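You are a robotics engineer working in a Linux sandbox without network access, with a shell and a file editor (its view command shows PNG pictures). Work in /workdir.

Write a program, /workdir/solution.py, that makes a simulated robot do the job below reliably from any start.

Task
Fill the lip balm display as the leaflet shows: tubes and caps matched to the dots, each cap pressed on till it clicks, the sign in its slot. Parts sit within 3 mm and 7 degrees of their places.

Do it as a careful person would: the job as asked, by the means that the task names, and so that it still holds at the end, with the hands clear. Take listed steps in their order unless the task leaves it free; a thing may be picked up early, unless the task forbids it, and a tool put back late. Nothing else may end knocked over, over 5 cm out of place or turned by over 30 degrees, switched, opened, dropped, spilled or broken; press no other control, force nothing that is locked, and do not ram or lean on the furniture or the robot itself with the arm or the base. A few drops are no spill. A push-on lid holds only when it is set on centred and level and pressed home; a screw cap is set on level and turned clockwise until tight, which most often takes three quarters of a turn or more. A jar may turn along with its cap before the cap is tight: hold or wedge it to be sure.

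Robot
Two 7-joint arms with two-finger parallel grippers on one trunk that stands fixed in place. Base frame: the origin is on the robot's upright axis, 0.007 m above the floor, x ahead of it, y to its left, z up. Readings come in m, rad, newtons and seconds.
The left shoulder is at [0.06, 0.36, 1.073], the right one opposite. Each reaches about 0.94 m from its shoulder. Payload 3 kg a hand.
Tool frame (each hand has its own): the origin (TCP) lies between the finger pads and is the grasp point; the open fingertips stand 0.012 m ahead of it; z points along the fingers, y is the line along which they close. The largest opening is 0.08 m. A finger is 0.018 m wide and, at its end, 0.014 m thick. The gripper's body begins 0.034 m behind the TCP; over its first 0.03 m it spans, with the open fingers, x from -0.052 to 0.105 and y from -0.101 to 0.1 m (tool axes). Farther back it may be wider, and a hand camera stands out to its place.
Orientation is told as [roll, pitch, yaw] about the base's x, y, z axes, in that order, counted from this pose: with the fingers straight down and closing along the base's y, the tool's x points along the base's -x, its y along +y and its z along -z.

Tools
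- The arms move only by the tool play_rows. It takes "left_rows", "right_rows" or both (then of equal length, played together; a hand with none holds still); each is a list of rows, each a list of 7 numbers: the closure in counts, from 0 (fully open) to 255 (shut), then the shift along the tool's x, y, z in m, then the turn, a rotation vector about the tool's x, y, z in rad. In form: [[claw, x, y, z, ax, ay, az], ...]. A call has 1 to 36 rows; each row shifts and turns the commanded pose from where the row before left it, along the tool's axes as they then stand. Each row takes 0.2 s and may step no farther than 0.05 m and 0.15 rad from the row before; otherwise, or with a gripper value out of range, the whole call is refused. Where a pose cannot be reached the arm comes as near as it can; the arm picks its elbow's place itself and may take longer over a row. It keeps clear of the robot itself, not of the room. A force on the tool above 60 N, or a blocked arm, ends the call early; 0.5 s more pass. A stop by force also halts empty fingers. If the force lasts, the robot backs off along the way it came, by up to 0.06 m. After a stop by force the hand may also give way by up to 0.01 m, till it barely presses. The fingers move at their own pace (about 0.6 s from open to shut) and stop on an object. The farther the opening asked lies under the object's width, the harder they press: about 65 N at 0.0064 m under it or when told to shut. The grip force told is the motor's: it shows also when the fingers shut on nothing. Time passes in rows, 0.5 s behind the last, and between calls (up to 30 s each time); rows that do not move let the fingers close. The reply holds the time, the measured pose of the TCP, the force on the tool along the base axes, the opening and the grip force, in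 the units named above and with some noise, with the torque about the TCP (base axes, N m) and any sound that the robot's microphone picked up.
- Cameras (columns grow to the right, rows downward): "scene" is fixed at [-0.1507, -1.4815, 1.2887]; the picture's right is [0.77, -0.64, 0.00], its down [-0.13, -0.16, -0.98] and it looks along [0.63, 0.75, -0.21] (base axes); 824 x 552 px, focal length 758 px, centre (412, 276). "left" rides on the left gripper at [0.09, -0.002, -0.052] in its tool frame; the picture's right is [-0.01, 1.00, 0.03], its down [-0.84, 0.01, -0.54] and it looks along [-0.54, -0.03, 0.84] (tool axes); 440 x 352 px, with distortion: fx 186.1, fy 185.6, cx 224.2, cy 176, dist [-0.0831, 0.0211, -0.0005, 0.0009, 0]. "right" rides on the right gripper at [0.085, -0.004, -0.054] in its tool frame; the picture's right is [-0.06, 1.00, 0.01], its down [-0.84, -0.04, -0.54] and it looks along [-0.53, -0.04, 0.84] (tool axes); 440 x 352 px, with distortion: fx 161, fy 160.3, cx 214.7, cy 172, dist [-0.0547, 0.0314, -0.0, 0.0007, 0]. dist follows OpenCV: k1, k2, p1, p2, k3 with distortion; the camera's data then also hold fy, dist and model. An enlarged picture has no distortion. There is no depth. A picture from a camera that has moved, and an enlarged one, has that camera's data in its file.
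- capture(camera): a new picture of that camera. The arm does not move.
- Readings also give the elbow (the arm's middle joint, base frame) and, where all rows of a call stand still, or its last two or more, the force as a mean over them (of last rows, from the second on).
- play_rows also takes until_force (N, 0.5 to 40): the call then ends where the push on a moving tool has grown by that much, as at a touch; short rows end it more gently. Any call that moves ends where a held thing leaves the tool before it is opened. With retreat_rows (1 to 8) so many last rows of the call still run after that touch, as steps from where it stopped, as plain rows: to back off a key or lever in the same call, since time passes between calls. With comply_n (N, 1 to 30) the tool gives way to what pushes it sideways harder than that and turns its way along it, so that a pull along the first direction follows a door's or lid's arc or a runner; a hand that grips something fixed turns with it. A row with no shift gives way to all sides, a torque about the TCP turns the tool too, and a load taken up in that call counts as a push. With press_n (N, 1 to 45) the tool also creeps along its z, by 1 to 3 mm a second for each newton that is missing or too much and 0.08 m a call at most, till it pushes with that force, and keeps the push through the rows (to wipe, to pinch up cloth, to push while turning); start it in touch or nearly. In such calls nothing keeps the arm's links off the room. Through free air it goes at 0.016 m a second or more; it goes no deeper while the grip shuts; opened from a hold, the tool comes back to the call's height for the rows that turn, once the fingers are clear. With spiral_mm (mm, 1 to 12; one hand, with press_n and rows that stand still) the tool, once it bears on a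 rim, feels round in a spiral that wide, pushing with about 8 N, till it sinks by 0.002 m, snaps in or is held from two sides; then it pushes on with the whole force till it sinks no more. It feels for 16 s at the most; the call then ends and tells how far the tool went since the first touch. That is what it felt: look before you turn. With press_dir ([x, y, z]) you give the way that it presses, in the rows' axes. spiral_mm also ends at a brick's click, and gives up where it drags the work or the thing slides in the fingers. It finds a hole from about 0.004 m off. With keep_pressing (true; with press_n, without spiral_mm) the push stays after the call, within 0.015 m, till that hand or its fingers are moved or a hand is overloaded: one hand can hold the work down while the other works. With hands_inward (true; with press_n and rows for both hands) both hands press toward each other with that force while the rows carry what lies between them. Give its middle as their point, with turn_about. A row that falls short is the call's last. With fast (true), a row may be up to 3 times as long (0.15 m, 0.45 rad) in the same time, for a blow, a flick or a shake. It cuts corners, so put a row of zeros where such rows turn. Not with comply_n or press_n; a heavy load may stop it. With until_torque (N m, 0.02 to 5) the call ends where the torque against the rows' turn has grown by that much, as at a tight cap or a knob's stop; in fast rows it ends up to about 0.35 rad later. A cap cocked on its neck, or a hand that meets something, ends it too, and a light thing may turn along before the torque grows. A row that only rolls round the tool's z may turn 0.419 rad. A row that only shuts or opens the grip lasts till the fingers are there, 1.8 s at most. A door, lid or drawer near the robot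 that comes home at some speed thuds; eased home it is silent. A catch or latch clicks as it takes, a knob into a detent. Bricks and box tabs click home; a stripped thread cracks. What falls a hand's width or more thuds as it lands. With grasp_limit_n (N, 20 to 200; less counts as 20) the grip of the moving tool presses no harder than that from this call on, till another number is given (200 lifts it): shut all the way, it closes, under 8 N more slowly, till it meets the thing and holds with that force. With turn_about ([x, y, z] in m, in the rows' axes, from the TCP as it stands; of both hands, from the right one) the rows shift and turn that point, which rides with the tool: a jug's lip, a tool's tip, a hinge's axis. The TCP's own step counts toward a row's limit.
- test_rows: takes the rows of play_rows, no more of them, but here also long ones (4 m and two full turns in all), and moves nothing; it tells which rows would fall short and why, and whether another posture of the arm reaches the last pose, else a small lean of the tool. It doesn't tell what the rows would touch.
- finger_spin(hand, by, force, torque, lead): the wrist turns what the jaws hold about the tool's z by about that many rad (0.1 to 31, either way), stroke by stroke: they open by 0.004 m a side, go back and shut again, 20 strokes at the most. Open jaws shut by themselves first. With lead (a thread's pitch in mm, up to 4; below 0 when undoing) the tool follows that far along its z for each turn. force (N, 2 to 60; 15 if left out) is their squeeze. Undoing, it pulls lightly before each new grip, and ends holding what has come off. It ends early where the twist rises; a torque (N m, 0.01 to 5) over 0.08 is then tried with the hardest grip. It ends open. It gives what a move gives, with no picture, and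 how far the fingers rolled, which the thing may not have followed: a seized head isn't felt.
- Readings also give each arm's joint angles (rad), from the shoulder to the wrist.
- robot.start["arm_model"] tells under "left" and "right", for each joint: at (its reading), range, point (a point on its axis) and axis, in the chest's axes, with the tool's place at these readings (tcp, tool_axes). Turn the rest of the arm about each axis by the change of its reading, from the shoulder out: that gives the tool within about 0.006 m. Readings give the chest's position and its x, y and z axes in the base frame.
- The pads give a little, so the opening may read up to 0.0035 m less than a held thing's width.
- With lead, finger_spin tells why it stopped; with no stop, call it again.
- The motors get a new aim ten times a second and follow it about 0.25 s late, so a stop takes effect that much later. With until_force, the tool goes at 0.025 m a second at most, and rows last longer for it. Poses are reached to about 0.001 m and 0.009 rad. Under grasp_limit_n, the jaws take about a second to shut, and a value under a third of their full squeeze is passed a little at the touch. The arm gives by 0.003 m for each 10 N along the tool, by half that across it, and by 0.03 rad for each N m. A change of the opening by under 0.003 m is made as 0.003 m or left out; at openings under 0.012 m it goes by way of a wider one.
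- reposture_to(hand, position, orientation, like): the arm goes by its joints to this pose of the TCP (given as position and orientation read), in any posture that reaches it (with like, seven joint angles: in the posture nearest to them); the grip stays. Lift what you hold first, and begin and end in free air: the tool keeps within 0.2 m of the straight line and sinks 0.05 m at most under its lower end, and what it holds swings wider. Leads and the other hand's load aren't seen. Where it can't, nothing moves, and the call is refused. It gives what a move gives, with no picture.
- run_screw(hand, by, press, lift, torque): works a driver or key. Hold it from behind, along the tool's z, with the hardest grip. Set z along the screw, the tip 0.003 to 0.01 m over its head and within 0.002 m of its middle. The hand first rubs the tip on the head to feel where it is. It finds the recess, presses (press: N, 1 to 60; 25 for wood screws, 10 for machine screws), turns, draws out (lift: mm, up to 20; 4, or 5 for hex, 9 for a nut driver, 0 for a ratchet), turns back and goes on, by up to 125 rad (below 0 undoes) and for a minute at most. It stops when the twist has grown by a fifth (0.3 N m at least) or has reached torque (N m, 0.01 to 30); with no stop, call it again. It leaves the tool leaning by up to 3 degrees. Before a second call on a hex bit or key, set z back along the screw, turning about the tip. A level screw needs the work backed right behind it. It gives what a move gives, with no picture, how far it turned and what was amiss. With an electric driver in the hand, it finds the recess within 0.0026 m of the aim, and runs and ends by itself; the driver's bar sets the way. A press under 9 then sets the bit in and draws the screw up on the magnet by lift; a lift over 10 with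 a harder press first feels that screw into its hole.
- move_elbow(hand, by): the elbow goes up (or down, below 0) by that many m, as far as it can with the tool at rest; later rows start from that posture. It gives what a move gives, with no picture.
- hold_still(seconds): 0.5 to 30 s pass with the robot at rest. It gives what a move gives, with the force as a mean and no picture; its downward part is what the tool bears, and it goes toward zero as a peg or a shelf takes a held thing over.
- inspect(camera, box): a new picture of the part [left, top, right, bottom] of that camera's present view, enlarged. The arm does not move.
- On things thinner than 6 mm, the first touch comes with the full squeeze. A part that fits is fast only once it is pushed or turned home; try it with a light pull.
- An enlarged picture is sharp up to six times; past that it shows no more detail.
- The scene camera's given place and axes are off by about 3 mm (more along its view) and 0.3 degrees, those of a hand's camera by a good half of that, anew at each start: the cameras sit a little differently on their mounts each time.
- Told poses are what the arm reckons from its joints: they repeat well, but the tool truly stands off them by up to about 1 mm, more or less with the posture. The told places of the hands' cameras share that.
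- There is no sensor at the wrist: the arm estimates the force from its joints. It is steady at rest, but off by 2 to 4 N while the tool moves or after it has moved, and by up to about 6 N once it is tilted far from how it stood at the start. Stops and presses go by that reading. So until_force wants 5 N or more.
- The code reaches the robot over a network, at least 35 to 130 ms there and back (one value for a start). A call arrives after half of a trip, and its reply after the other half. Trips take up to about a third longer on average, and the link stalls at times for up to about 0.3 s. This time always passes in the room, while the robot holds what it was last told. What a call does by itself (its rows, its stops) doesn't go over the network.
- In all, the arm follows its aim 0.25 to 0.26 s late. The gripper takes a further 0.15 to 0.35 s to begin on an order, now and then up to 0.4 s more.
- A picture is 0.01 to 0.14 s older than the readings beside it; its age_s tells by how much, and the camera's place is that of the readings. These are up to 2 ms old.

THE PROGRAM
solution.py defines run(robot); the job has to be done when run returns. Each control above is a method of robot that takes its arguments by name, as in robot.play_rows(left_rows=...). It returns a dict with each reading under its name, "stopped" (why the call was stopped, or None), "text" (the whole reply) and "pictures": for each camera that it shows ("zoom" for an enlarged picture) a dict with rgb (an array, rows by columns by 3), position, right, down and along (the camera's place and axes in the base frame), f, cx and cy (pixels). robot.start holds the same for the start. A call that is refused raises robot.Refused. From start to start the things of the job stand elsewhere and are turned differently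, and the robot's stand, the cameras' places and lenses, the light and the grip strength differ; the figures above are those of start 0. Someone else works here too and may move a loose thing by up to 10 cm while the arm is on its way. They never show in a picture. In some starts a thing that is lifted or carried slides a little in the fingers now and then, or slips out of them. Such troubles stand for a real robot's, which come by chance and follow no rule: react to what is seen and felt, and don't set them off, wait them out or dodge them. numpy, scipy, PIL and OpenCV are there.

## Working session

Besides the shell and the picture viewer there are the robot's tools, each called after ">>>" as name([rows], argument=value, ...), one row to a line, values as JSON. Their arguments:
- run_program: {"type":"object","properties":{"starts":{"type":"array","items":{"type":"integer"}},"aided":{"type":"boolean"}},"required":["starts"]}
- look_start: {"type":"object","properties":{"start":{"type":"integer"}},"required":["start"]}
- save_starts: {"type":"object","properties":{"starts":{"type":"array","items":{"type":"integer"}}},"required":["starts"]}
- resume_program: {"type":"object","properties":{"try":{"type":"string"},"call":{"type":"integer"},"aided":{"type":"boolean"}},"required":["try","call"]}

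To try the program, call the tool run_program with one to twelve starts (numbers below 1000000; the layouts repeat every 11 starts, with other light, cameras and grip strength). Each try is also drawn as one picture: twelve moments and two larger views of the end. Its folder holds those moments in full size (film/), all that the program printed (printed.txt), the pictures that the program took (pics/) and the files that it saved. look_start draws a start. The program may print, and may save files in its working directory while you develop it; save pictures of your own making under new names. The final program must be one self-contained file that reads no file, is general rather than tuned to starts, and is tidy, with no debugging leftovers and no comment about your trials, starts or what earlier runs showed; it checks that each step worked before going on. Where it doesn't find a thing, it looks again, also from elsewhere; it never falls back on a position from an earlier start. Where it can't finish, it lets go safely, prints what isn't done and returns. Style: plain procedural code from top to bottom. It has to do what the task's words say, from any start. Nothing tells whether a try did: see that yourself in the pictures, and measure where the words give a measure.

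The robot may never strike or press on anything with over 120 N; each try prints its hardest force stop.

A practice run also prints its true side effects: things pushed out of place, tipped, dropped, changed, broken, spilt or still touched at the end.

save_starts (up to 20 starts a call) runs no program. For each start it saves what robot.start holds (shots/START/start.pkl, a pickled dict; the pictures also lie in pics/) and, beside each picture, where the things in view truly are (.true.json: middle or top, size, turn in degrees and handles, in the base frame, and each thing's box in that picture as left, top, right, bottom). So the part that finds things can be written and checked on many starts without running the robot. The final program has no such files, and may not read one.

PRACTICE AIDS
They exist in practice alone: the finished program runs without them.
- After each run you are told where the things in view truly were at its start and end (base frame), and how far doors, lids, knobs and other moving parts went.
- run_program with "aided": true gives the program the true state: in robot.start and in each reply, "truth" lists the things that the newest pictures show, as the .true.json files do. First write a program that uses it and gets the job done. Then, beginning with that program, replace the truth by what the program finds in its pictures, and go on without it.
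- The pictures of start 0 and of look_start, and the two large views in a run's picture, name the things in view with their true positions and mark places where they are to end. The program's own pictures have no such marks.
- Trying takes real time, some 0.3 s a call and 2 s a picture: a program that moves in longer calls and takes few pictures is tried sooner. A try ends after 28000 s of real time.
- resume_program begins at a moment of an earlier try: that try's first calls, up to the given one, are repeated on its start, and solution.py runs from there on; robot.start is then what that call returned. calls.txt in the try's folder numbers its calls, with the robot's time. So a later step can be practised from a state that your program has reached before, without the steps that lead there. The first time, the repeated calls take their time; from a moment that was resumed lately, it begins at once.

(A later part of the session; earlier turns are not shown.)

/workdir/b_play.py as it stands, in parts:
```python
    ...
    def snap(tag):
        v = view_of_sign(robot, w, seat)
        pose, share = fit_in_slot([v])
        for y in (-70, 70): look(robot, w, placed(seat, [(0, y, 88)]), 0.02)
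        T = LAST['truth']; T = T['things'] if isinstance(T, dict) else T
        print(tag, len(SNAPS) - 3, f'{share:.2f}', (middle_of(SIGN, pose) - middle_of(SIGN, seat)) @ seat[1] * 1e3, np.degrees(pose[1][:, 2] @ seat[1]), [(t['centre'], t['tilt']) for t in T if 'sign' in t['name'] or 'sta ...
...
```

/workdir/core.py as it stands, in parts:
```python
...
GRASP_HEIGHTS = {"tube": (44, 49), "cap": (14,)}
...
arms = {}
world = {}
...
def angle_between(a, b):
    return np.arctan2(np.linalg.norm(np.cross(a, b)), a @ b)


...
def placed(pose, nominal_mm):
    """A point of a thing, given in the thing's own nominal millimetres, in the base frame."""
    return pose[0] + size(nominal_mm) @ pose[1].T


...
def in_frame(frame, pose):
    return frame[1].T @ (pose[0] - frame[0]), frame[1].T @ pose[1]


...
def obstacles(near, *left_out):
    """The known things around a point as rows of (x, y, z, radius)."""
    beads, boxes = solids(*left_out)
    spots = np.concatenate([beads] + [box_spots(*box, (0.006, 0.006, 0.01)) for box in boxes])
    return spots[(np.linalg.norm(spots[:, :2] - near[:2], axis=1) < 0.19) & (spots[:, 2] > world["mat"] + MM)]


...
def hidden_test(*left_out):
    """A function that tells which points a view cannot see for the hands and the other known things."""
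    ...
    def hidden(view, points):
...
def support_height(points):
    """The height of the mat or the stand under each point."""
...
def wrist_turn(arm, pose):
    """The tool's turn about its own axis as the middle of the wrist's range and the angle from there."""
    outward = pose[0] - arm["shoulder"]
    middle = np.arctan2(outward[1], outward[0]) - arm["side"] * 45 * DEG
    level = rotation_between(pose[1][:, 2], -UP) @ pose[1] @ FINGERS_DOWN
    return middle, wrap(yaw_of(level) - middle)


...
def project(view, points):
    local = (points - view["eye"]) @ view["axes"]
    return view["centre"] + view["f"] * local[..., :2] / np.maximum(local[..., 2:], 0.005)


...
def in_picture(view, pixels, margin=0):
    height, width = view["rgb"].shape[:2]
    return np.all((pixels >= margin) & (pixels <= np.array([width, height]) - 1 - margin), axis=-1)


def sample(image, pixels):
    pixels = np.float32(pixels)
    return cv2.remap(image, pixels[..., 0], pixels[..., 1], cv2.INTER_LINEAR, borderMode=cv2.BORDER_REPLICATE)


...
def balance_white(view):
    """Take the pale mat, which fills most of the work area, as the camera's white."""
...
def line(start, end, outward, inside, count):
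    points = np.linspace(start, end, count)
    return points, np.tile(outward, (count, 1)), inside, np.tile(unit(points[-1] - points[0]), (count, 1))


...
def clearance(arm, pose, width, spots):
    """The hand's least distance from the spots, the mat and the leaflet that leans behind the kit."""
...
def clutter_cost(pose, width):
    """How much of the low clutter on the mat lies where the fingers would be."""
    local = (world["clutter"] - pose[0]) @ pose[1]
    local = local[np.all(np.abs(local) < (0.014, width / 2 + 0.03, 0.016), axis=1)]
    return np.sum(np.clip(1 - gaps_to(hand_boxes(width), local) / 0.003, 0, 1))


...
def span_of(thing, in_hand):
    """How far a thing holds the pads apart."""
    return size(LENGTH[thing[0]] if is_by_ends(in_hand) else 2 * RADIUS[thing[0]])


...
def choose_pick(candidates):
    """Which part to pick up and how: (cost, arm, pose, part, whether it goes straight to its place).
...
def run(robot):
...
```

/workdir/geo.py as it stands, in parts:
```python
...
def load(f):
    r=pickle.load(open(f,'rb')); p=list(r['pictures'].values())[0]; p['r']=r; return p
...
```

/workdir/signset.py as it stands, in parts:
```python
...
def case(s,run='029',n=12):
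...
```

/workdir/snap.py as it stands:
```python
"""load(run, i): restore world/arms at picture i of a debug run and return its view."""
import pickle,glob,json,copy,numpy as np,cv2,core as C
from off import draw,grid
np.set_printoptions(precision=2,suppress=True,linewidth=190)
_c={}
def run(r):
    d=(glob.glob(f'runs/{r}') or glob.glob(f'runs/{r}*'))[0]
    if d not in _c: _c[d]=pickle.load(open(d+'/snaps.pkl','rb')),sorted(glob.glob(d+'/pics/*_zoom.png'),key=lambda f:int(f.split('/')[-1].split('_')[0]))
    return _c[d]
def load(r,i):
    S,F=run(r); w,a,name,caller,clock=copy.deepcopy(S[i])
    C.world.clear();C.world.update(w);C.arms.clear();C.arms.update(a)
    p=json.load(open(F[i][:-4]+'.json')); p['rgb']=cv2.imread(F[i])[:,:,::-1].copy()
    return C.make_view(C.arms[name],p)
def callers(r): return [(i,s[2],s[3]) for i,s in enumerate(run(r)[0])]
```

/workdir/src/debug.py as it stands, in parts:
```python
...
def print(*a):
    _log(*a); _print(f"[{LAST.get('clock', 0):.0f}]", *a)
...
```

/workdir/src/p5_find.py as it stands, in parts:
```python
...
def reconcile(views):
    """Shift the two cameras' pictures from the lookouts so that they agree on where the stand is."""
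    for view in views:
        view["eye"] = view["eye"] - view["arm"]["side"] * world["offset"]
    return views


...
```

```bash
cd /workdir && python3 - <<'EOF'
import snap,cv2,numpy as np
r='053_start92'
S,F=snap.run(r)
idx=[i for i,t,c in snap.callers(r) if 'approach' in c and S[i][4]>295]
ims=[]
for i in idx[:8]:
    im=cv2.imread(F[i]); cv2.putText(im,f'#{i} {S[i][2]} {S[i][4]:.0f}',(4,18),0,0.6,(0,0,255),2); ims.append(cv2.resize(im,(440,352)))
cv2.imwrite('v/b.png',np.vstack([np.hstack(ims[k:k+4]) for k in (0,4)]))
EOF
sed -n 1272,1400p core.py
```

```text
# ---------------------------------------------------------------- choosing grasps
# A pose's cost grows as the arm nears the end of its reach or the hand comes close to something.

def clearance(arm, pose, width, spots):
    """The hand's least distance from the spots, the mat and the leaflet that leans behind the kit."""
    boxes = boxes_with_camera(arm, width)
    over_mat = pose[0][2] - world["mat"] + lowest_corner(boxes[len(FINGER_BOXES) * 2:], pose[1][2])
    leaflet, facing = np.array([world["far"] + 0.035, 0, world["mat"]]), unit(np.array([-1, 0, 0.4]))
    before_leaflet = (pose[0] - leaflet) @ facing + lowest_corner(boxes, facing @ pose[1])
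    if min(over_mat, before_leaflet) < 0:
        return 0.0
    local = (spots[:, :3] - pose[0]) @ pose[1]
    close = (local[:, 2] < -0.02) | np.all(np.abs(local) < (0.032, width / 2 + 0.047, 0.032), axis=1)
    return min(over_mat, before_leaflet, np.min(gaps_to(boxes, local[close]) - spots[close, 3], initial=1.0))


def clutter_cost(pose, width):
    """How much of the low clutter on the mat lies where the fingers would be."""
    local = (world["clutter"] - pose[0]) @ pose[1]
    local = local[np.all(np.abs(local) < (0.014, width / 2 + 0.03, 0.016), axis=1)]
    return np.sum(np.clip(1 - gaps_to(hand_boxes(width), local) / 0.003, 0, 1))


def pose_cost(arm, pose, width, spots):
    reach = max(stretch(arm, pose[0] + lift * UP, pose[1][:, 2]) for lift in (0, 0.035))
    if reach > REACH or pose[1][2, 2] > -0.35:
        return np.inf
    wrist = abs(wrist_turn(arm, pose)[1])
    gap = clearance(arm, pose, width, spots) if wrist < 148 * DEG else 0.0
    if gap < 1.5 * MM:
        return np.inf
    strain = (max(reach - 0.685, 0) / 0.018) ** 2 + (wrist / (150 * DEG)) ** 4
    return strain + (max(0.011 - gap, 0) / 0.0035) ** 2 + clutter_cost(pose, width)


def grasp_at(nominal_mm, axes):
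    """A thing's pose in the tool frame when the pads' middle is on this point of it, with the tool at these axes."""
    return in_frame((size(nominal_mm) - PAD_MIDDLE * MM * axes[:, 2], axes), (np.zeros(3), np.eye(3)))


def is_by_ends(in_hand):
    return abs(in_hand[1][1, 2]) > 0.7


def span_of(thing, in_hand):
    """How far a thing holds the pads apart."""
    return size(LENGTH[thing[0]] if is_by_ends(in_hand) else 2 * RADIUS[thing[0]])


def best_holding(arm, part, pose, in_hand, width, spots):
    """The cheapest way round a part's axis to hold it at this pose: (cost, the tool's pose).

    At a part that isn't upright the hand may stay a little higher, to keep the fingertips off the ground.
    """
    support, floor = support_height(middle_of(part, pose)[None])[0], lowest(part, pose)
    if support > world["mat"]:
        floor = max(floor, support)
    axes, fingers = axes_along(pose[1][:, 2]), hand_boxes(width)[:len(FINGER_BOXES) * 2]
    best = np.inf, None
    for spin in np.arange(0, 360, 10) * DEG:
        tool = tool_holding((pose[0], axes @ yawed(spin)), in_hand)
        lift = max(floor + 2 * MM - tool[0][2] - lowest_corner(fingers, tool[1][2]), 0)
        if lift < (2.5 if is_upright(pose) else 7.5) * MM:
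            tool = shifted(tool, lift * UP)
            cost = pose_cost(arm, tool, width, spots) + (lift / 0.005) ** 2
            best = min(best, (cost, tool), key=lambda each: each[0])
    return best


def best_goal(arm, part, in_hand, goals, spots, bound=np.inf):
    """Of goals given as (cost, pose), the cheapest one for a part that is held so: (cost, pose, the tool's pose)."""
    best = np.inf, None, None
    for cost, goal in goals:
        if cost < min(best[0], bound):
            holding, tool = best_holding(arm, part, goal, in_hand, span_of(part, in_hand) + RELEASE_SPARE, spots)
            if tool:
                cost += holding + (angle_between(tool[1][:, 2], -UP) / (25 * DEG)) ** 2
                best = min(best, (cost, goal, tool), key=lambda each: each[0])
    return best


def part_grasps(part, upright):
    """The ways to hold a part as (own cost, its pose in the hand).  A fallen one may also be taken by its ends."""
    heights = (GRASP_HEIGHTS if upright else FALLEN_HEIGHTS)[part[0]]
    tilts = sorted(range(-65, 60, 5) if upright else range(-175, 180, 10), key=abs)
    grasps = [(0.5 * rank + 3 * abs(aside), grasp_at((aside, 0, height), tool_axes(0, tilt * DEG)))
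              for aside in (0, -4.5, 4.5) for tilt in tilts for rank, height in enumerate(heights)]
    if not upright:
        grasps += [(2 + abs(aside), grasp_at((aside, 0, LENGTH[part[0]] / 2), turn([way * 90 * DEG, 0, 0])))
                   for aside in (0, -3, 3, -5.5, 5.5) for way in (-1, 1)]
    palm = BODY_BOXES[0][1][2] * MM
    return [grasp for grasp in grasps if placed(grasp[1], bounds_of(part))[:, 2].min() > palm + 4 * MM]


def around_goal(part, goal):
    """The obstacles at a goal.  They don't include the tube that a cap goes on."""
    return obstacles(goal[0], part, ("tube", part[1]) if is_in_place(part, goal) else None)


def plan_part(part, goals):
    """The best grasp that serves both for picking a part up and for one of the goals: (cost, arm, pose)."""
    pose = world["loose"][part]
    here, there = obstacles(pose[0], part), around_goal(part, goals[0][1])
    best = np.inf, None, None
    for (cost, in_hand), arm in product(part_grasps(part, is_upright(pose)), arms.values()):
        tilt = angle_between(in_hand[1][:, 2], -UP)
        least = min(own + ((tilt - angle_between(goal[1][:, 2], UP)) / (25 * DEG)) ** 2 for own, goal in goals)
        if cost + least < best[0]:
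            picking, tool = best_holding(arm, part, pose, in_hand, span_of(part, in_hand) + PICK_SPARE, here)
            cost += picking
            if cost + least < best[0]:
                cost += best_goal(arm, part, in_frame(tool, pose), goals, there, best[0] - cost)[0]
                best = min(best, (cost, arm, tool), key=lambda each: each[0])
    return best


def plan_press(cap):
    """The best pose for shut fingertips on top of a cap: (cost, arm, pose)."""
    seat = seat_of(cap)
    spots = obstacles(seat[0], cap, ("tube", cap[1]))
    best = np.inf, None, None
    for tilt, arm in product(sorted(range(-30, 35, 5), key=abs), arms.values()):
        cost = (tilt / 10) ** 2 + 4 * (np.linalg.norm(arm["at"][0] - seat[0]) > 0.1)
        if cost < best[0]:
            axes = tool_axes(0, tilt * DEG)
            touching = np.array([6.0 * np.sign(tilt), 0, 12.2]) * MM
            in_hand = in_frame((size(CAP_LENGTH) * UP - axes @ touching, axes), (np.zeros(3), np.eye(3)))
            pressing, tool = best_holding(arm, cap, seat, in_hand, 0.0, spots)
```

View /workdir/v/b.png

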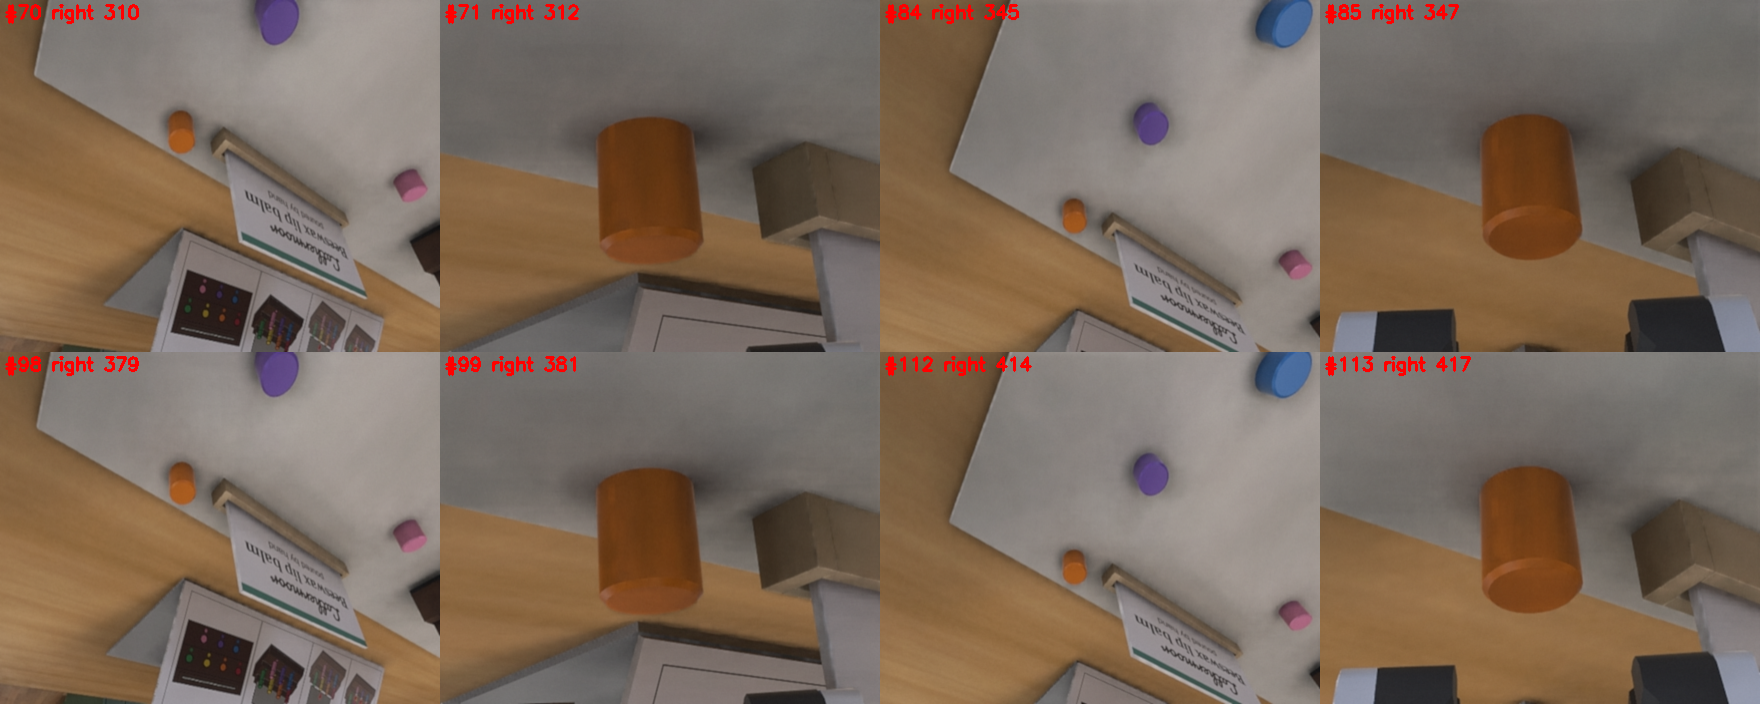

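```bash
cd /workdir && cat > t_moves.py <<'EOF'
import glob,os,re,pickle,numpy as np,core as C,snap
for d in sorted(glob.glob('runs/0[2-5]*')):
    if not os.path.exists(d+'/snaps.pkl') or not os.path.exists(d+'/log.txt'): continue
    L=[l for l in open(d+'/log.txt') if 'not under the hand' in l or 'no longer seen where' in l or 'stand has moved' in l]
    if not L: continue
    S=pickle.load(open(d+'/snaps.pkl','rb'))
    for l in L[:3]:
        t=float(re.match(r'\[(\d+)\]',l).group(1))
        i=max(k for k,s in enumerate(S) if s[4]<=t+0.5)
        j=next((k for k in range(i+2,len(S)) if 'overview' not in S[k][3]),None)
        if j is None: continue
        a,b=S[i][0],S[j][0]; out=[]
        for th in a['loose']:
            if th in b['loose'] and np.linalg.norm(a['loose'][th][0]-b['loose'][th][0])>0.008:
                p=b['loose'][th][0]
                near=min(np.linalg.norm((q[0]-p)[:2]) for o,q in b['loose'].items() if o!=th) if len(b['loose'])>1 else 9
                out.append(f"{th} {a['loose'][th][0][:2]*1e3}->{p[:2]*1e3} d={np.linalg.norm(a['loose'][th][0]-p)*1e3:.0f} dz={(p[2]-b['mat'])*1e3:.0f} near={near*1e3:.0f}")
        print(d[5:],l.strip()[:60],out)
EOF
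python3 t_moves.py; sed -n 885,1055p core.py
```

```text
020_start6 [146] Trouble: the orange cap is not under the hand ["('cap', 'orange') [ 753.4  -179.95]->[ 797.98 -265.69] d=97 dz=-0 near=88"]
022_start24 [262] Trouble: the yellow cap is not under the hand ["('cap', 'yellow') [ 733.68 -291.58]->[ 677.08 -292.14] d=57 dz=-0 near=91"]
022_start26 [470] Trouble: the purple cap is not under the hand ["('cap', 'purple') [ 781.81 -384.79]->[ 830.49 -410.93] d=55 dz=-0 near=110"]
027_start24 [190] Trouble: the red cap is not under the hand ["('cap', 'red') [ 802.75 -245.52]->[ 871.32 -222.8 ] d=72 dz=-0 near=95"]
028_start43 [264] Trouble: the orange cap is not under the hand ["('cap', 'orange') [ 737.5  -256.96]->[ 687.97 -309.29] d=72 dz=0 near=110"]
028_start45 [142] Trouble: the green tube is not under the hand []
028_start46 [389] Trouble: the pink tube is not under the hand []
041_start55 [854] Trouble: the sign is not under the hand []
041_start55 [886] Trouble: the sign is not under the hand []
050_start73 [227] Trouble: the yellow cap is not under the hand ["('cap', 'yellow') [ 749.38 -151.37]->[ 694.65 -130.59] d=59 dz=-0 near=110"]
050_start76 [147] Trouble: the red cap is not under the hand ["('cap', 'red') [ 801.35 -212.23]->[ 855.72 -181.28] d=63 dz=-1 near=59"]
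050_start76 [590] Trouble: the sign is not under the hand []
053_start101 [477] Trouble: the blue cap is not under the hand ["('cap', 'blue') [ 760.81 -339.56]->[ 800.4  -275.47] d=75 dz=0 near=47"]
053_start69 [325] Trouble: the orange cap is not under the hand ["('cap', 'orange') [679.21   1.61]->[623.29   9.4 ] d=56 dz=0 near=135"]
053_start91 [488] Trouble: the purple cap is not under the hand ["('cap', 'purple') [ 830.44 -150.56]->[810.2  -63.89] d=89 dz=-0 near=66"]
053_start92 [208] Trouble: the orange cap is not under the hand ["('cap', 'orange') [ 773.77 -343.29]->[ 846.04 -395.91] d=89 dz=-1 near=66"]
053_start94 [155] Trouble: the orange cap is not under the hand ["('cap', 'orange') [ 752.27 -179.56]->[ 700.49 -108.57] d=88 dz=-0 near=68"]
053_start95 [408] Trouble: the blue cap is not under the hand ["('cap', 'blue') [ 814.37 -268.87]->[ 853.63 -184.51] d=93 dz=-2 near=51"]


def colour_scores(views, thing, feet, axes, hidden=None):
    """For each guess at a round part: how much of its colour lies inside and around it, and how much is in sight."""
    radius, length = size(RADIUS[thing[0]]), size(COLOURED_LENGTH[thing[0]])
    inner = [(u, v, 0) for u in (-0.65, 0, 0.65) for v in (-0.8, -0.4, 0, 0.4, 0.8)]
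    outer = [(u, v, 0) for u in (-1.45, 1.45) for v in (-0.6, 0, 0.6)]
    outer += [(u, v, v) for u in (-0.5, 0, 0.5) for v in (-1, 1)]
    u, v, beyond = np.array(inner + outer).T
    inside, outside, in_sight = np.zeros((3, len(feet)))
    for view in views if len(feet) else ():
        centres = feet + axes * length / 2
        sight = unit(centres - view["eye"])
        sideways = unit(np.cross(axes, sight))
        end_on = np.abs(np.sum(axes * sight, axis=1, keepdims=True))
        extent = length / 2 * np.sqrt(1 - end_on ** 2) + radius * end_on * np.sqrt(np.maximum(1 - u ** 2, 0))
        points = (centres[:, None] + (radius * u)[:, None] * sideways[:, None]
                  + (v * extent + 0.45 * radius * beyond)[..., None] * np.cross(sight, sideways)[:, None])
        pixels = project(view, points)
        match = sample(np.float32(colour_mask(view, thing[1])), pixels)
        shown = in_picture(view, pixels)
        if hidden and shown.any():
            shown[shown] = ~hidden(view, (points - radius * sight[:, None])[shown])
        weight = shown[:, :len(inner)].mean(axis=1)
        inside += (match * shown)[:, :len(inner)].mean(axis=1)
        outside += (match * shown)[:, len(inner):].mean(axis=1) * weight
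        in_sight += weight
    return inside / (in_sight + 0.15), outside / (in_sight + 0.15), in_sight


def sightings(views, thing):
    """The middles of the patches that have a part's colour and about its size, as (view, pixel)."""
    found = []
    for view in views:
        for blob in blobs(view, thing[1]):
            point = on_level(view, blob.mean(axis=0), world["mat"] + 0.02)
            if 0.3 < len(blob) / (size(RADIUS[thing[0]]) * pixels_per_metre(view, point)) ** 2 < 40:
                found.append((view, blob.mean(axis=0)))
    return found


def with_room(thing, guesses):
    """Those guesses that are within reach and do not put the part inside another one."""
    middles = guesses[:, :3] + guesses[:, 3:] * size(COLOURED_LENGTH[thing[0]]) / 2
    room = np.linalg.norm(middles[:, None] - solids(thing)[0][:, :3], axis=2).min(axis=1, initial=1.0)
    within = np.all((middles[:, :2] > WORK_AREA[0]) & (middles[:, :2] < WORK_AREA[1]), axis=1)
    return guesses[within & (room > 1.5 * size(RADIUS[thing[0]]))]


def resting_guesses(thing, seen):
    """Where a part could stand or lie on something level, or sit in the display: rows of (foot, axis)."""
    radius, length = size(RADIUS[thing[0]]), size(COLOURED_LENGTH[thing[0]])
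    level_axes = np.array([direction(90 * DEG, heading) for heading in np.arange(0, 180, 15) * DEG])
    guesses = [np.zeros((0, 6))]
    for (view, pixel), level in product(seen, world["mat"] + size([0] + [high[2] for _, high in STAND_BLOCKS[:2]])):
        middles = np.array([on_level(view, pixel, level + share * length) for share in np.linspace(0.1, 0.9, 9)])
        feet = np.c_[middles[:, :2], np.full(len(middles), level)]
        guesses.append(np.c_[feet, np.tile(UP, (len(feet), 1))][np.abs(support_height(feet) - level) < MM])
        middle = on_level(view, pixel, level + radius)
        if abs(support_height(middle[None])[0] - level) < MM:
            guesses.append(np.c_[middle - level_axes * length / 2, level_axes])
    seats = [np.r_[seat_of((thing[0], colour))[0], UP] for colour in HOLES
             if (("tube", colour) in world["done"]) == (thing[0] == "cap") and (thing[0], colour) not in world["done"]]
    return np.vstack([with_room(thing, np.concatenate(guesses)), *seats])


def leaning_guesses(thing, seen):
    """Guesses in all directions about the points where most lines of sight to the part's colour cross."""
    half = size(COLOURED_LENGTH[thing[0]]) / 2
    points = np.array([on_level(*each, world["mat"] + height) for each in seen for height in np.arange(0, 0.11, 0.003)])
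    points = with_room(thing, np.c_[points, np.zeros_like(points)])[:, :3]
    misses = [np.cross(points - view["eye"], unit(rays(view, pixel))) for view, pixel in seen]
    votes = np.exp(-np.sum(np.square(misses), axis=2) / 0.005 ** 2).sum(axis=0)
    axes = np.array([direction(slant, heading) for slant in np.arange(0, 91, 15) * DEG
                     for heading in np.linspace(0, 2 * np.pi, int(24 * np.sin(slant)) + 1, endpoint=False)])
    guesses = [np.zeros((0, 6))]
    while len(guesses) < 10 and votes.any():
        middle = points[votes.argmax()]
        votes[np.linalg.norm(points - middle, axis=1) < 0.012] = 0
        guesses += [np.c_[middle - axes * half * share, axes] for share in (0.8, 1.0, 1.2)]
    return np.concatenate(guesses)


def fit_resting(views, thing, pose, search, height_known=True):
    """Refine the pose of a thing that is at rest."""
    shift = search, search, MM if height_known else search
    if thing == SIGN:
        turning = (0.004 if height_known else 0.1), 0.1, 0.08
        return fit_pose(views, SIGN, pose, shift, turning, search, (0, 0, SIGN_HEIGHT))
    turning, steepness = 0.0, abs(pose[1][2, 2])
    if steepness < 0.999:
        pose = pose[0], axes_along(pose[1][:, 2])
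        turning = 0.15, 0.01 if height_known and steepness < 0.03 else 0.15, 0
    return fit_pose(views, thing, pose, shift, turning, search, (0, 0, LENGTH[thing[0]] / 2))


def end_for_end(thing, pose):
    """A part turned over, so that its coloured body stays where it is."""
    return turned_about(pose, placed(pose, (0, 0, COLOURED_LENGTH[thing[0]] / 2)), np.pi * pose[1][:, 0])


def mouth_evidence(views, cap, pose):
    """Above zero if a cap's mouth, which is darker than its rim, is at the end where the pose has it."""
    circle = np.array([direction(90 * DEG, angle) for angle in np.arange(0, 360, 15) * DEG])
    hidden, evidence = hidden_test(cap), 0.0
    for view in views:
        facing = unit(view["eye"] - middle_of(cap, pose)) @ pose[1][:, 2]
        rings = placed(pose, np.multiply.outer((7.0, 4.5, 3.0, 1.5), circle) + CAP_LENGTH * UP * (facing > 0))
        pixels = project(view, rings)
        if abs(facing) > 0.25 and in_picture(view, pixels).all() and not hidden(view, rings[0]).any():
            values = sample(view["hsv"], pixels)[..., 2]
            brightness = np.percentile(values[1:], 15) / max(np.median(values[0]), 1)
            evidence += facing * abs(facing) * np.clip(brightness - 0.78, -0.15, 0.15)
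    return evidence


def best_guess(views, thing, guesses, last_seen, height_known):
    """Fit the likeliest guesses at a part.  Returns the best one's rating, pose and share of outline found."""
    inside, around, _ = colour_scores(views, thing, guesses[:, :3], guesses[:, 3:])
    guesses = guesses[np.argsort(around - inside - 0.2 * (guesses[:, 5] == 1))[:80]]
    bonus = 0.12 * (guesses[:, 5] == 1)
    if last_seen:
        guesses, bonus = np.vstack([guesses, np.r_[last_seen[0], last_seen[1][:, 2]]]), np.r_[bonus, 0.2]
    inside, around, in_sight = colour_scores(views, thing, guesses[:, :3], guesses[:, 3:], hidden_test(thing))
    scores = inside - around + bonus - 0.15 * np.clip(2 - in_sight, 0, 2)
    found, tried = [(0.0, None, 0.0)], []
    for i in np.argsort(-scores):
        if scores[i] < max(0.3, scores.max() - 0.12) or len(tried) == 3:
            break
        if all(np.linalg.norm(guesses[i, :3] - each) > 0.006 for each in tried):
            tried.append(guesses[i, :3])
            starts = [(guesses[i, :3], rotation_between(UP, guesses[i, 3:]))]
            if thing[0] == "tube" and not (height_known and is_upright(starts[0])):
                starts.append(end_for_end(thing, starts[0]))
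            for start in starts:
                pose, share = fit_resting(views, thing, start, 0.004, height_known)
                if lowest(thing, pose) > world["mat"] - 0.011:
                    found.append((share + scores[i], pose, share))
    return max(found, key=lambda each: each[0])


def polish_tube(views, tube, pose):
    """Fit a tube again from around a pose, since its long sides hold a fit even where its ends are off."""
    if is_upright(pose):
        starts = [shifted(pose, (x, y, 0)) for x, y in product((0, -0.007, 0.007), repeat=2)]
    else:
        starts = [shifted(each, along * pose[1][:, 2])
                  for each in (pose, end_for_end(tube, pose)) for along in (0, -0.005, 0.005)]
    pose, share = max((fit_resting(views, tube, start, 0.004) for start in starts), key=lambda each: each[1])
    if not is_upright(pose):
        for start in (pose, end_for_end(tube, pose)):
            free = fit_resting(views, tube, fit_resting(views, tube, start, 0.004, False)[0], 0.003, False)
            if free[1] > share + 0.06:
                pose, share = free
    return pose, share


def find_part(views, thing, last_seen):
    """The likeliest pose of a part, and the share of its outline that was found there."""
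    seen = sightings(views, thing)
    rating, pose, share = best_guess(views, thing, resting_guesses(thing, seen), last_seen, True)
    if seen and (share < 0.65 or not is_upright(pose)):
        leaning = best_guess(views, thing, leaning_guesses(thing, seen), None, False)
        if leaning[0] > rating and leaning[2] > share + 0.08:
            _, pose, share = leaning
        if pose and thing[0] == "tube":
            pose, share = polish_tube(views, thing, pose)
    if pose and thing[0] == "cap" and mouth_evidence(views, thing, pose) < 0:
        pose = end_for_end(thing, pose)
    return pose, share
```

```bash
cd /workdir && nproc && cat > t_mkworlds.py <<'EOF'
"""first-survey worlds of all 11 layouts with full clutter and a mat mask"""
import pickle,copy,numpy as np,core as C,snap,cv2
from itertools import product
W={};ims=[]
for s in range(91,102):
    r=f'053_start{s}'; views=[]
    idx=[i for i,t,c in snap.callers(r)[:40] if 'overview' in c][:12]
    for n,i in enumerate(idx):
        v=snap.load(r,i)
        if n%3==0: C.balance_white(v)
        views.append(v)
    j=next(i for i,t,c in snap.callers(r) if i>2 and 'overview' not in c)
    snap.load(r,j); C.reconcile(views)
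    w=copy.deepcopy(dict(C.world)); a=copy.deepcopy(dict(C.arms))
    pts=np.array(list(product(np.arange(0.6,1.0,0.003),np.arange(-0.55,0.3,0.003),[w['mat']+0.007]))); hidden=C.hidden_test()
    def tally(points):
        shown,tint,pale=np.zeros((3,len(points)))
        for v in views:
            px=C.project(v,points); ok=C.in_picture(v,px); ok[ok]=~hidden(v,points[ok])
            h,sat,val=np.concatenate([C.sample(v['hsv'],px[None,k:k+30000])[0] for k in range(0,len(px),30000)]).T
            shown+=ok; tint+=ok&(sat>0.17)&(np.abs(h-35)<25); pale+=ok&(sat<0.12)
        return shown,tint,pale
    shown,tint,_=tally(pts); cl=(tint>=2)&(tint>0.8*shown)
    sh0,_,pale=tally(pts-0.007*C.UP); mat=(pale>=0.6*sh0)&(sh0>0)
    W[s%11]=dict(world=w,arms=a,clutter=pts[cl],mat=pts[mat])
    im=np.zeros((len(pts),3),np.uint8)+60; im[sh0==0]=0; im[mat]=200; im[cl]=(40,120,200)
    im=im.reshape(len(np.arange(0.6,1.0,0.003)),-1,3).copy()
    for th,p in w['loose'].items():
        for q in (C.placed(p,[(0,y,0) for y in range(-70,71,2)]) if th==C.SIGN else [p[0]]):
            cv2.circle(im,(int((q[1]+0.55)/0.003),int((q[0]-0.6)/0.003)),0 if th==C.SIGN else 2,(0,0,255),-1)
    cv2.line(im,(0,int((w['far']+0.035-0.6)/0.003)),(300,int((w['far']+0.035-0.6)/0.003)),(0,255,0),1)
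    im=cv2.resize(im,None,fx=2,fy=2,interpolation=cv2.INTER_NEAREST); cv2.putText(im,str(s%11),(4,20),0,0.7,(255,0,0),2); ims.append(im)
pickle.dump(W,open('v/layouts.pkl','wb'))
ims.append(ims[0]*0)
cv2.imwrite('v/a.png',np.vstack([np.hstack(ims[k:k+3]) for k in range(0,12,3)]))
EOF
python3 t_mkworlds.py
```

```text
2
```

View /workdir/v/a.png

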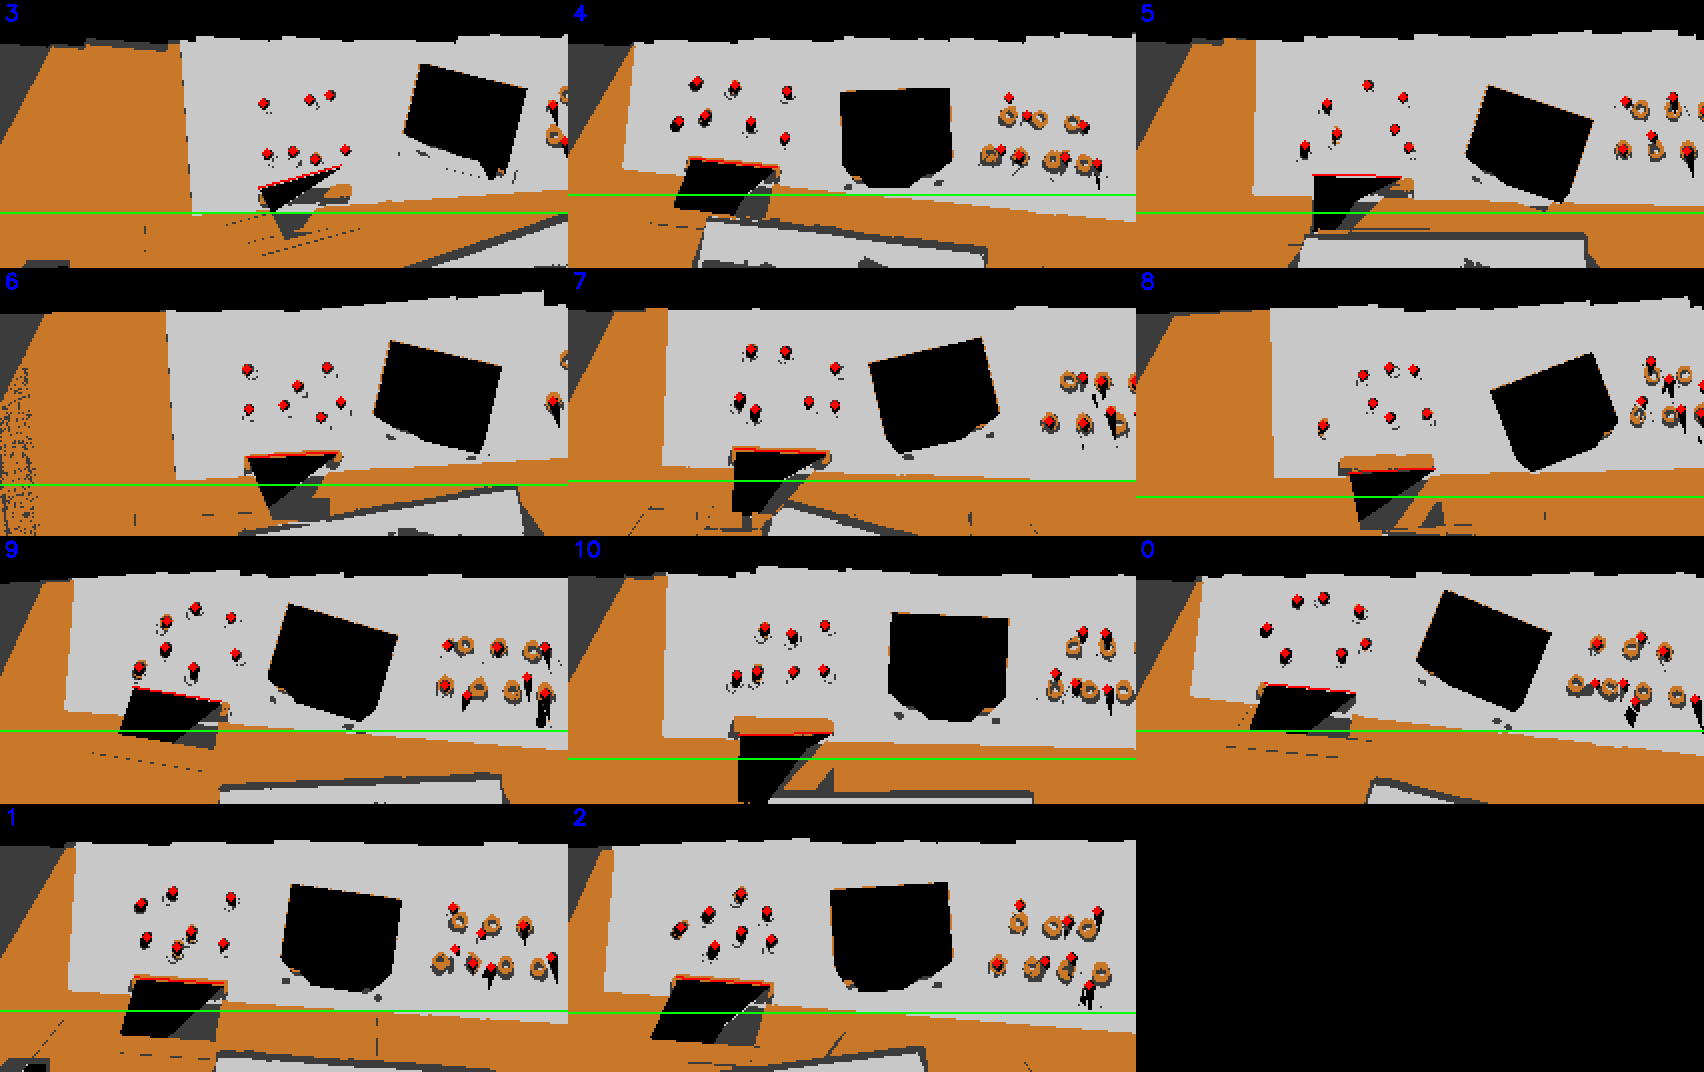

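```bash
cd /workdir && cat > t_cowork.py <<'EOF'
import pickle,copy,sys,time,numpy as np,core as C
from multiprocessing import Pool
from scipy.spatial import cKDTree
np.set_printoptions(precision=0,suppress=True)
W=pickle.load(open('v/layouts.pkl','rb'))
def cases(n,least=0.024):
    rng=np.random.default_rng(5); out=[]
    for L,d in sorted(W.items()):
        mat,cl=cKDTree(d['mat'][:,:2]),cKDTree(d['clutter'][:,:2]); k=0
        while k<n:
            order=[t for st in C.LEAFLET_STEPS for t in st]; cap=('cap',list(C.HOLES)[rng.integers(7)])
            a=rng.uniform(0,2*np.pi); p=d['world']['loose'][cap][0]+rng.uniform(0.05,0.1)*np.array([np.cos(a),np.sin(a),0])
            setup((L,cap,p))
            sp=C.obstacles(p,cap); gap=np.min(np.linalg.norm(sp[:,:2]-p[:2],axis=1)-sp[:,3],initial=1)
            if gap<least or mat.query(p[:2])[0]>0.003 or cl.query(p[:2])[0]<0.009 or C.support_height(p[None])[0]>C.world['mat']: continue
            out.append((L,cap,p,gap)); k+=1
    return out
def setup(case):
    L,cap,p=case[:3]; d=W[L]
    C.world.clear(); C.world.update(copy.deepcopy(d['world'])); C.arms.clear(); C.arms.update(copy.deepcopy(d['arms']))
    order=[t for st in C.LEAFLET_STEPS for t in st]
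    for t in order[:order.index(cap)]: C.world['loose'].pop(t); C.world['done'].add(t)
    C.world['loose'][cap]=(p,np.eye(3)); C.world['views']=[]
    dist=np.linalg.norm(d['clutter'][:,:2]-p[:2],axis=1); C.world['clutter']=d['clutter'][(dist<0.036)&(dist>0.012)]
    C.world['far']=max(C.world['far'],p[0]+0.008)
def job(case):
    setup(case); t=time.time(); C.is_bare_mat=lambda *a: True
    try: cost,arm,tool,part,direct=C.choose_pick([case[1]])
    except RuntimeError as e: return case,np.inf,0,repr(e)
    if tool is None: return case,cost,0,''
    w=C.span_of(part,C.in_frame(tool,C.world['loose'][part]))+C.PICK_SPARE
    return case,cost,C.clutter_cost(tool,w),f"{part[1] if part!=case[1] else ''} direct={direct} {arm['name']} spin={np.degrees(sum(C.wrist_turn(arm,tool))):.0f} tilt={np.degrees(C.angle_between(tool[1][:,2],-C.UP)):.0f} z={(tool[0][2]-C.world['mat'])*1e3:.0f} gap={C.clearance(arm,tool,w,C.obstacles(case[2],part))*1e3:.1f} t={time.time()-t:.1f}"
if __name__=='__main__':
    cs=cases(int(sys.argv[1]))
    with Pool(2) as p: R=p.map(job,cs,1)
    for (L,cap,p,gap),cost,cl,s in R:
        if cost>22 or cl>3: print(L,cap[1],p[:2]*1e3,f'gap={gap*1e3:.0f} cost={cost:.1f} clutter={cl:.1f}',s)
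    print(len(R),'inf',sum(r[1]==np.inf for r in R),'clutter>3',sum(r[2]>3 for r in R))
    pickle.dump([r[0] for r in R if r[1]==np.inf or r[2]>3],open('v/hard.pkl','wb'))
EOF
time OMP_NUM_THREADS=1 python3 t_cowork.py 60
```

```text
0 blue [ 868. -258.] gap=35 cost=inf clutter=0.0 
1 green [ 821. -265.] gap=43 cost=4.5 clutter=3.9  direct=True right spin=10 tilt=20 z=16 gap=11.7 t=0.2
3 green [875.  25.] gap=68 cost=inf clutter=0.0 
3 green [848.  26.] gap=55 cost=inf clutter=0.0 
4 orange [ 849. -405.] gap=38 cost=25.1 clutter=17.7  direct=True right spin=20 tilt=25 z=16 gap=2.2 t=0.7
5 purple [ 818. -367.] gap=93 cost=5.2 clutter=3.2  direct=True right spin=90 tilt=25 z=16 gap=9.5 t=0.2
5 orange [842. -95.] gap=37 cost=25.3 clutter=0.0  direct=False right spin=70 tilt=20 z=16 gap=2.3 t=0.7
5 red [846. -99.] gap=42 cost=26.3 clutter=0.0  direct=False right spin=150 tilt=20 z=16 gap=1.7 t=0.7
5 orange [ 869. -124.] gap=30 cost=14.1 clutter=3.5  direct=True right spin=150 tilt=30 z=17 gap=1.8 t=0.3
6 blue [822. -40.] gap=48 cost=22.7 clutter=0.0  direct=True right spin=40 tilt=25 z=17 gap=2.1 t=0.9
8 orange [885. -78.] gap=28 cost=inf clutter=0.0 
8 orange [895. -76.] gap=26 cost=inf clutter=0.0 
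10 purple [ 845. -102.] gap=32 cost=inf clutter=0.0 
10 red [ 839. -121.] gap=49 cost=24.1 clutter=0.0  direct=False right spin=-20 tilt=10 z=17 gap=3.1 t=0.9
10 yellow [ 881. -317.] gap=28 cost=22.7 clutter=2.6  direct=True right spin=50 tilt=25 z=17 gap=2.8 t=0.7
10 purple [862. -93.] gap=37 cost=inf clutter=0.0 
660 inf 7 clutter>3 4
real	0m51.395s
user	1m40.326s
sys	0m0.095s
```

```bash
cd /workdir && OMP_NUM_THREADS=1 python3 t_cowork.py 200 | tail -1; cat > t_hard.py <<'EOF'
import pickle,numpy as np,core as C,t_cowork as T
from multiprocessing import Pool
H=pickle.load(open('v/hard.pkl','rb')); setup=T.setup
def one(case):
    out=[]
    for name,far,heights in (('base',0,(14,)),('high',0,(14,21)),('far+20',0.02,(14,21)),('far+50',0.05,(14,21))):
        def s(c): setup(c); C.world['far']+=far
        T.setup=s; C.GRASP_HEIGHTS['cap']=heights
        _,cost,cl,txt=T.job(case); out.append(f"{name}:{cost:.0f}/{cl:.0f}")
    return f"{case[0]} {case[1][1]} {case[2][:2]*1e3} gap={case[3]*1e3:.0f} "+' '.join(out)+' '+txt[8:]
with Pool(2) as p: print('\n'.join(p.map(one,H,1)))
EOF
cp v/hard.pkl v/hard0.pkl; OMP_NUM_THREADS=1 python3 t_hard.py
```

```text
2200 inf 32 clutter>3 11
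0 blue [ 868. -258.] gap=35 base:inf/0 high:inf/0 far+20:inf/0 far+50:inf/0 
0 orange [ 825. -136.] gap=38 base:inf/0 high:23/0 far+20:4/0 far+50:4/0 True right spin=80 tilt=25 z=24 gap=5.3 t=0.5
1 blue [ 860. -143.] gap=33 base:inf/0 high:inf/0 far+20:23/0 far+50:23/0 True right spin=70 tilt=25 z=23 gap=2.0 t=2.3
1 blue [ 871. -138.] gap=43 base:inf/0 high:inf/0 far+20:inf/0 far+50:10/0 True right spin=70 tilt=30 z=23 gap=2.4 t=0.7
1 green [ 787. -282.] gap=60 base:3/3 high:1/0 far+20:1/0 far+50:1/0 True right spin=30 tilt=0 z=22 gap=12.9 t=0.1
3 purple [ 900. -118.] gap=29 base:inf/0 high:inf/0 far+20:inf/0 far+50:inf/0 
3 green [845.  61.] gap=43 base:inf/0 high:inf/0 far+20:inf/0 far+50:inf/0 
3 green [889.   7.] gap=60 base:inf/0 high:inf/0 far+20:inf/0 far+50:inf/0 
3 green [893. -16.] gap=49 base:inf/0 high:inf/0 far+20:inf/0 far+50:inf/0 
3 green [868.  -2.] gap=41 base:inf/0 high:23/0 far+20:23/0 far+50:23/0 True left spin=-210 tilt=40 z=22 gap=4.1 t=0.9
3 purple [ 909. -114.] gap=38 base:inf/0 high:inf/0 far+20:inf/0 far+50:inf/0 
3 purple [ 908. -201.] gap=46 base:13/5 high:9/0 far+20:9/0 far+50:9/0 True right spin=200 tilt=45 z=21 gap=4.0 t=0.4
3 green [860.  45.] gap=61 base:inf/0 high:inf/0 far+20:inf/0 far+50:inf/0 
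3 green [858.  21.] gap=59 base:inf/0 high:10/0 far+20:10/0 far+50:10/0 True left spin=-10 tilt=30 z=22 gap=2.2 t=0.5
3 purple [908. -93.] gap=42 base:inf/0 high:inf/0 far+20:inf/0 far+50:inf/0 
3 purple [908. -91.] gap=43 base:inf/0 high:inf/0 far+20:inf/0 far+50:inf/0 
4 pink [ 872. -194.] gap=47 base:inf/0 high:8/1 far+20:6/0 far+50:6/0 True right spin=150 tilt=20 z=22 gap=4.9 t=0.7
4 pink [ 836. -173.] gap=33 base:inf/0 high:23/0 far+20:3/0 far+50:2/0 True right spin=70 tilt=15 z=16 gap=9.1 t=0.3
4 pink [ 866. -162.] gap=31 base:inf/0 high:inf/0 far+20:inf/0 far+50:inf/0 
4 pink [ 848. -169.] gap=30 base:inf/0 high:inf/0 far+20:9/0 far+50:2/0 True right spin=70 tilt=20 z=22 gap=10.1 t=0.3
4 pink [ 868. -166.] gap=35 base:inf/0 high:inf/0 far+20:25/3 far+50:24/3 True right spin=60 tilt=25 z=22 gap=3.4 t=1.8
4 pink [ 869. -198.] gap=42 base:14/5 high:8/0 far+20:4/0 far+50:4/0 True right spin=150 tilt=25 z=22 gap=6.9 t=0.3
5 orange [877. -77.] gap=49 base:inf/0 high:inf/0 far+20:inf/0 far+50:inf/0 
5 purple [ 867. -356.] gap=72 base:7/5 high:3/0 far+20:2/0 far+50:2/0 True right spin=-50 tilt=15 z=22 gap=16.7 t=0.2
5 orange [874. -84.] gap=49 base:inf/0 high:inf/0 far+20:inf/0 far+50:inf/0 
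5 orange [862. -78.] gap=35 base:inf/0 high:inf/0 far+20:10/0 far+50:10/0 True right spin=60 tilt=30 z=22 gap=2.0 t=0.5
6 pink [829. -37.] gap=45 base:inf/0 high:inf/0 far+20:inf/0 far+50:inf/0 
7 pink [ 866. -129.] gap=36 base:inf/0 high:inf/0 far+20:inf/0 far+50:inf/0 
7 pink [ 859. -128.] gap=40 base:inf/0 high:inf/0 far+20:inf/0 far+50:inf/0 
7 purple [ 891. -113.] gap=50 base:inf/0 high:inf/0 far+20:inf/0 far+50:inf/0 
7 purple [ 871. -103.] gap=32 base:inf/0 high:inf/0 far+20:inf/0 far+50:inf/0 
7 purple [ 892. -130.] gap=34 base:inf/0 high:inf/0 far+20:inf/0 far+50:inf/0 
7 pink [ 828. -135.] gap=53 base:inf/0 high:24/0 far+20:24/0 far+50:24/0 True right spin=-30 tilt=5 z=23 gap=1.6 t=2.3
8 orange [870. -31.] gap=39 base:inf/0 high:27/0 far+20:27/0 far+50:27/0 True right spin=210 tilt=50 z=21 gap=1.7 t=0.9
8 yellow [ 872. -197.] gap=32 base:19/10 high:4/0 far+20:4/0 far+50:4/0 True right spin=170 tilt=25 z=22 gap=11.1 t=0.2
8 orange [870. -91.] gap=30 base:19/10 high:8/2 far+20:8/2 far+50:8/2 True right spin=200 tilt=35 z=21 gap=7.6 t=0.4
8 yellow [ 896. -323.] gap=92 base:15/11 high:7/3 far+20:6/2 far+50:6/2 True right spin=40 tilt=25 z=22 gap=14.3 t=0.2
8 orange [820. -42.] gap=33 base:inf/0 high:11/0 far+20:11/0 far+50:11/0 True right spin=40 tilt=30 z=22 gap=1.7 t=0.6
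8 yellow [ 886. -330.] gap=101 base:22/18 high:10/1 far+20:6/0 far+50:6/0 True right spin=120 tilt=30 z=22 gap=11.7 t=0.2
8 purple [873. -91.] gap=28 base:23/12 high:10/0 far+20:10/0 far+50:10/0 True right spin=190 tilt=25 z=22 gap=3.0 t=0.4
9 blue [ 736. -285.] gap=26 base:4/3 high:1/0 far+20:1/0 far+50:1/0 True right spin=0 tilt=5 z=24 gap=13.3 t=0.2
10 blue [ 881. -324.] gap=34 base:11/5 high:1/0 far+20:1/0 far+50:1/0 True right spin=10 tilt=15 z=25 gap=10.4 t=0.1
10 purple [ 846. -107.] gap=37 base:inf/0 high:22/0 far+20:22/0 far+50:22/0 True right spin=-10 tilt=15 z=24 gap=2.1 t=1.8
```

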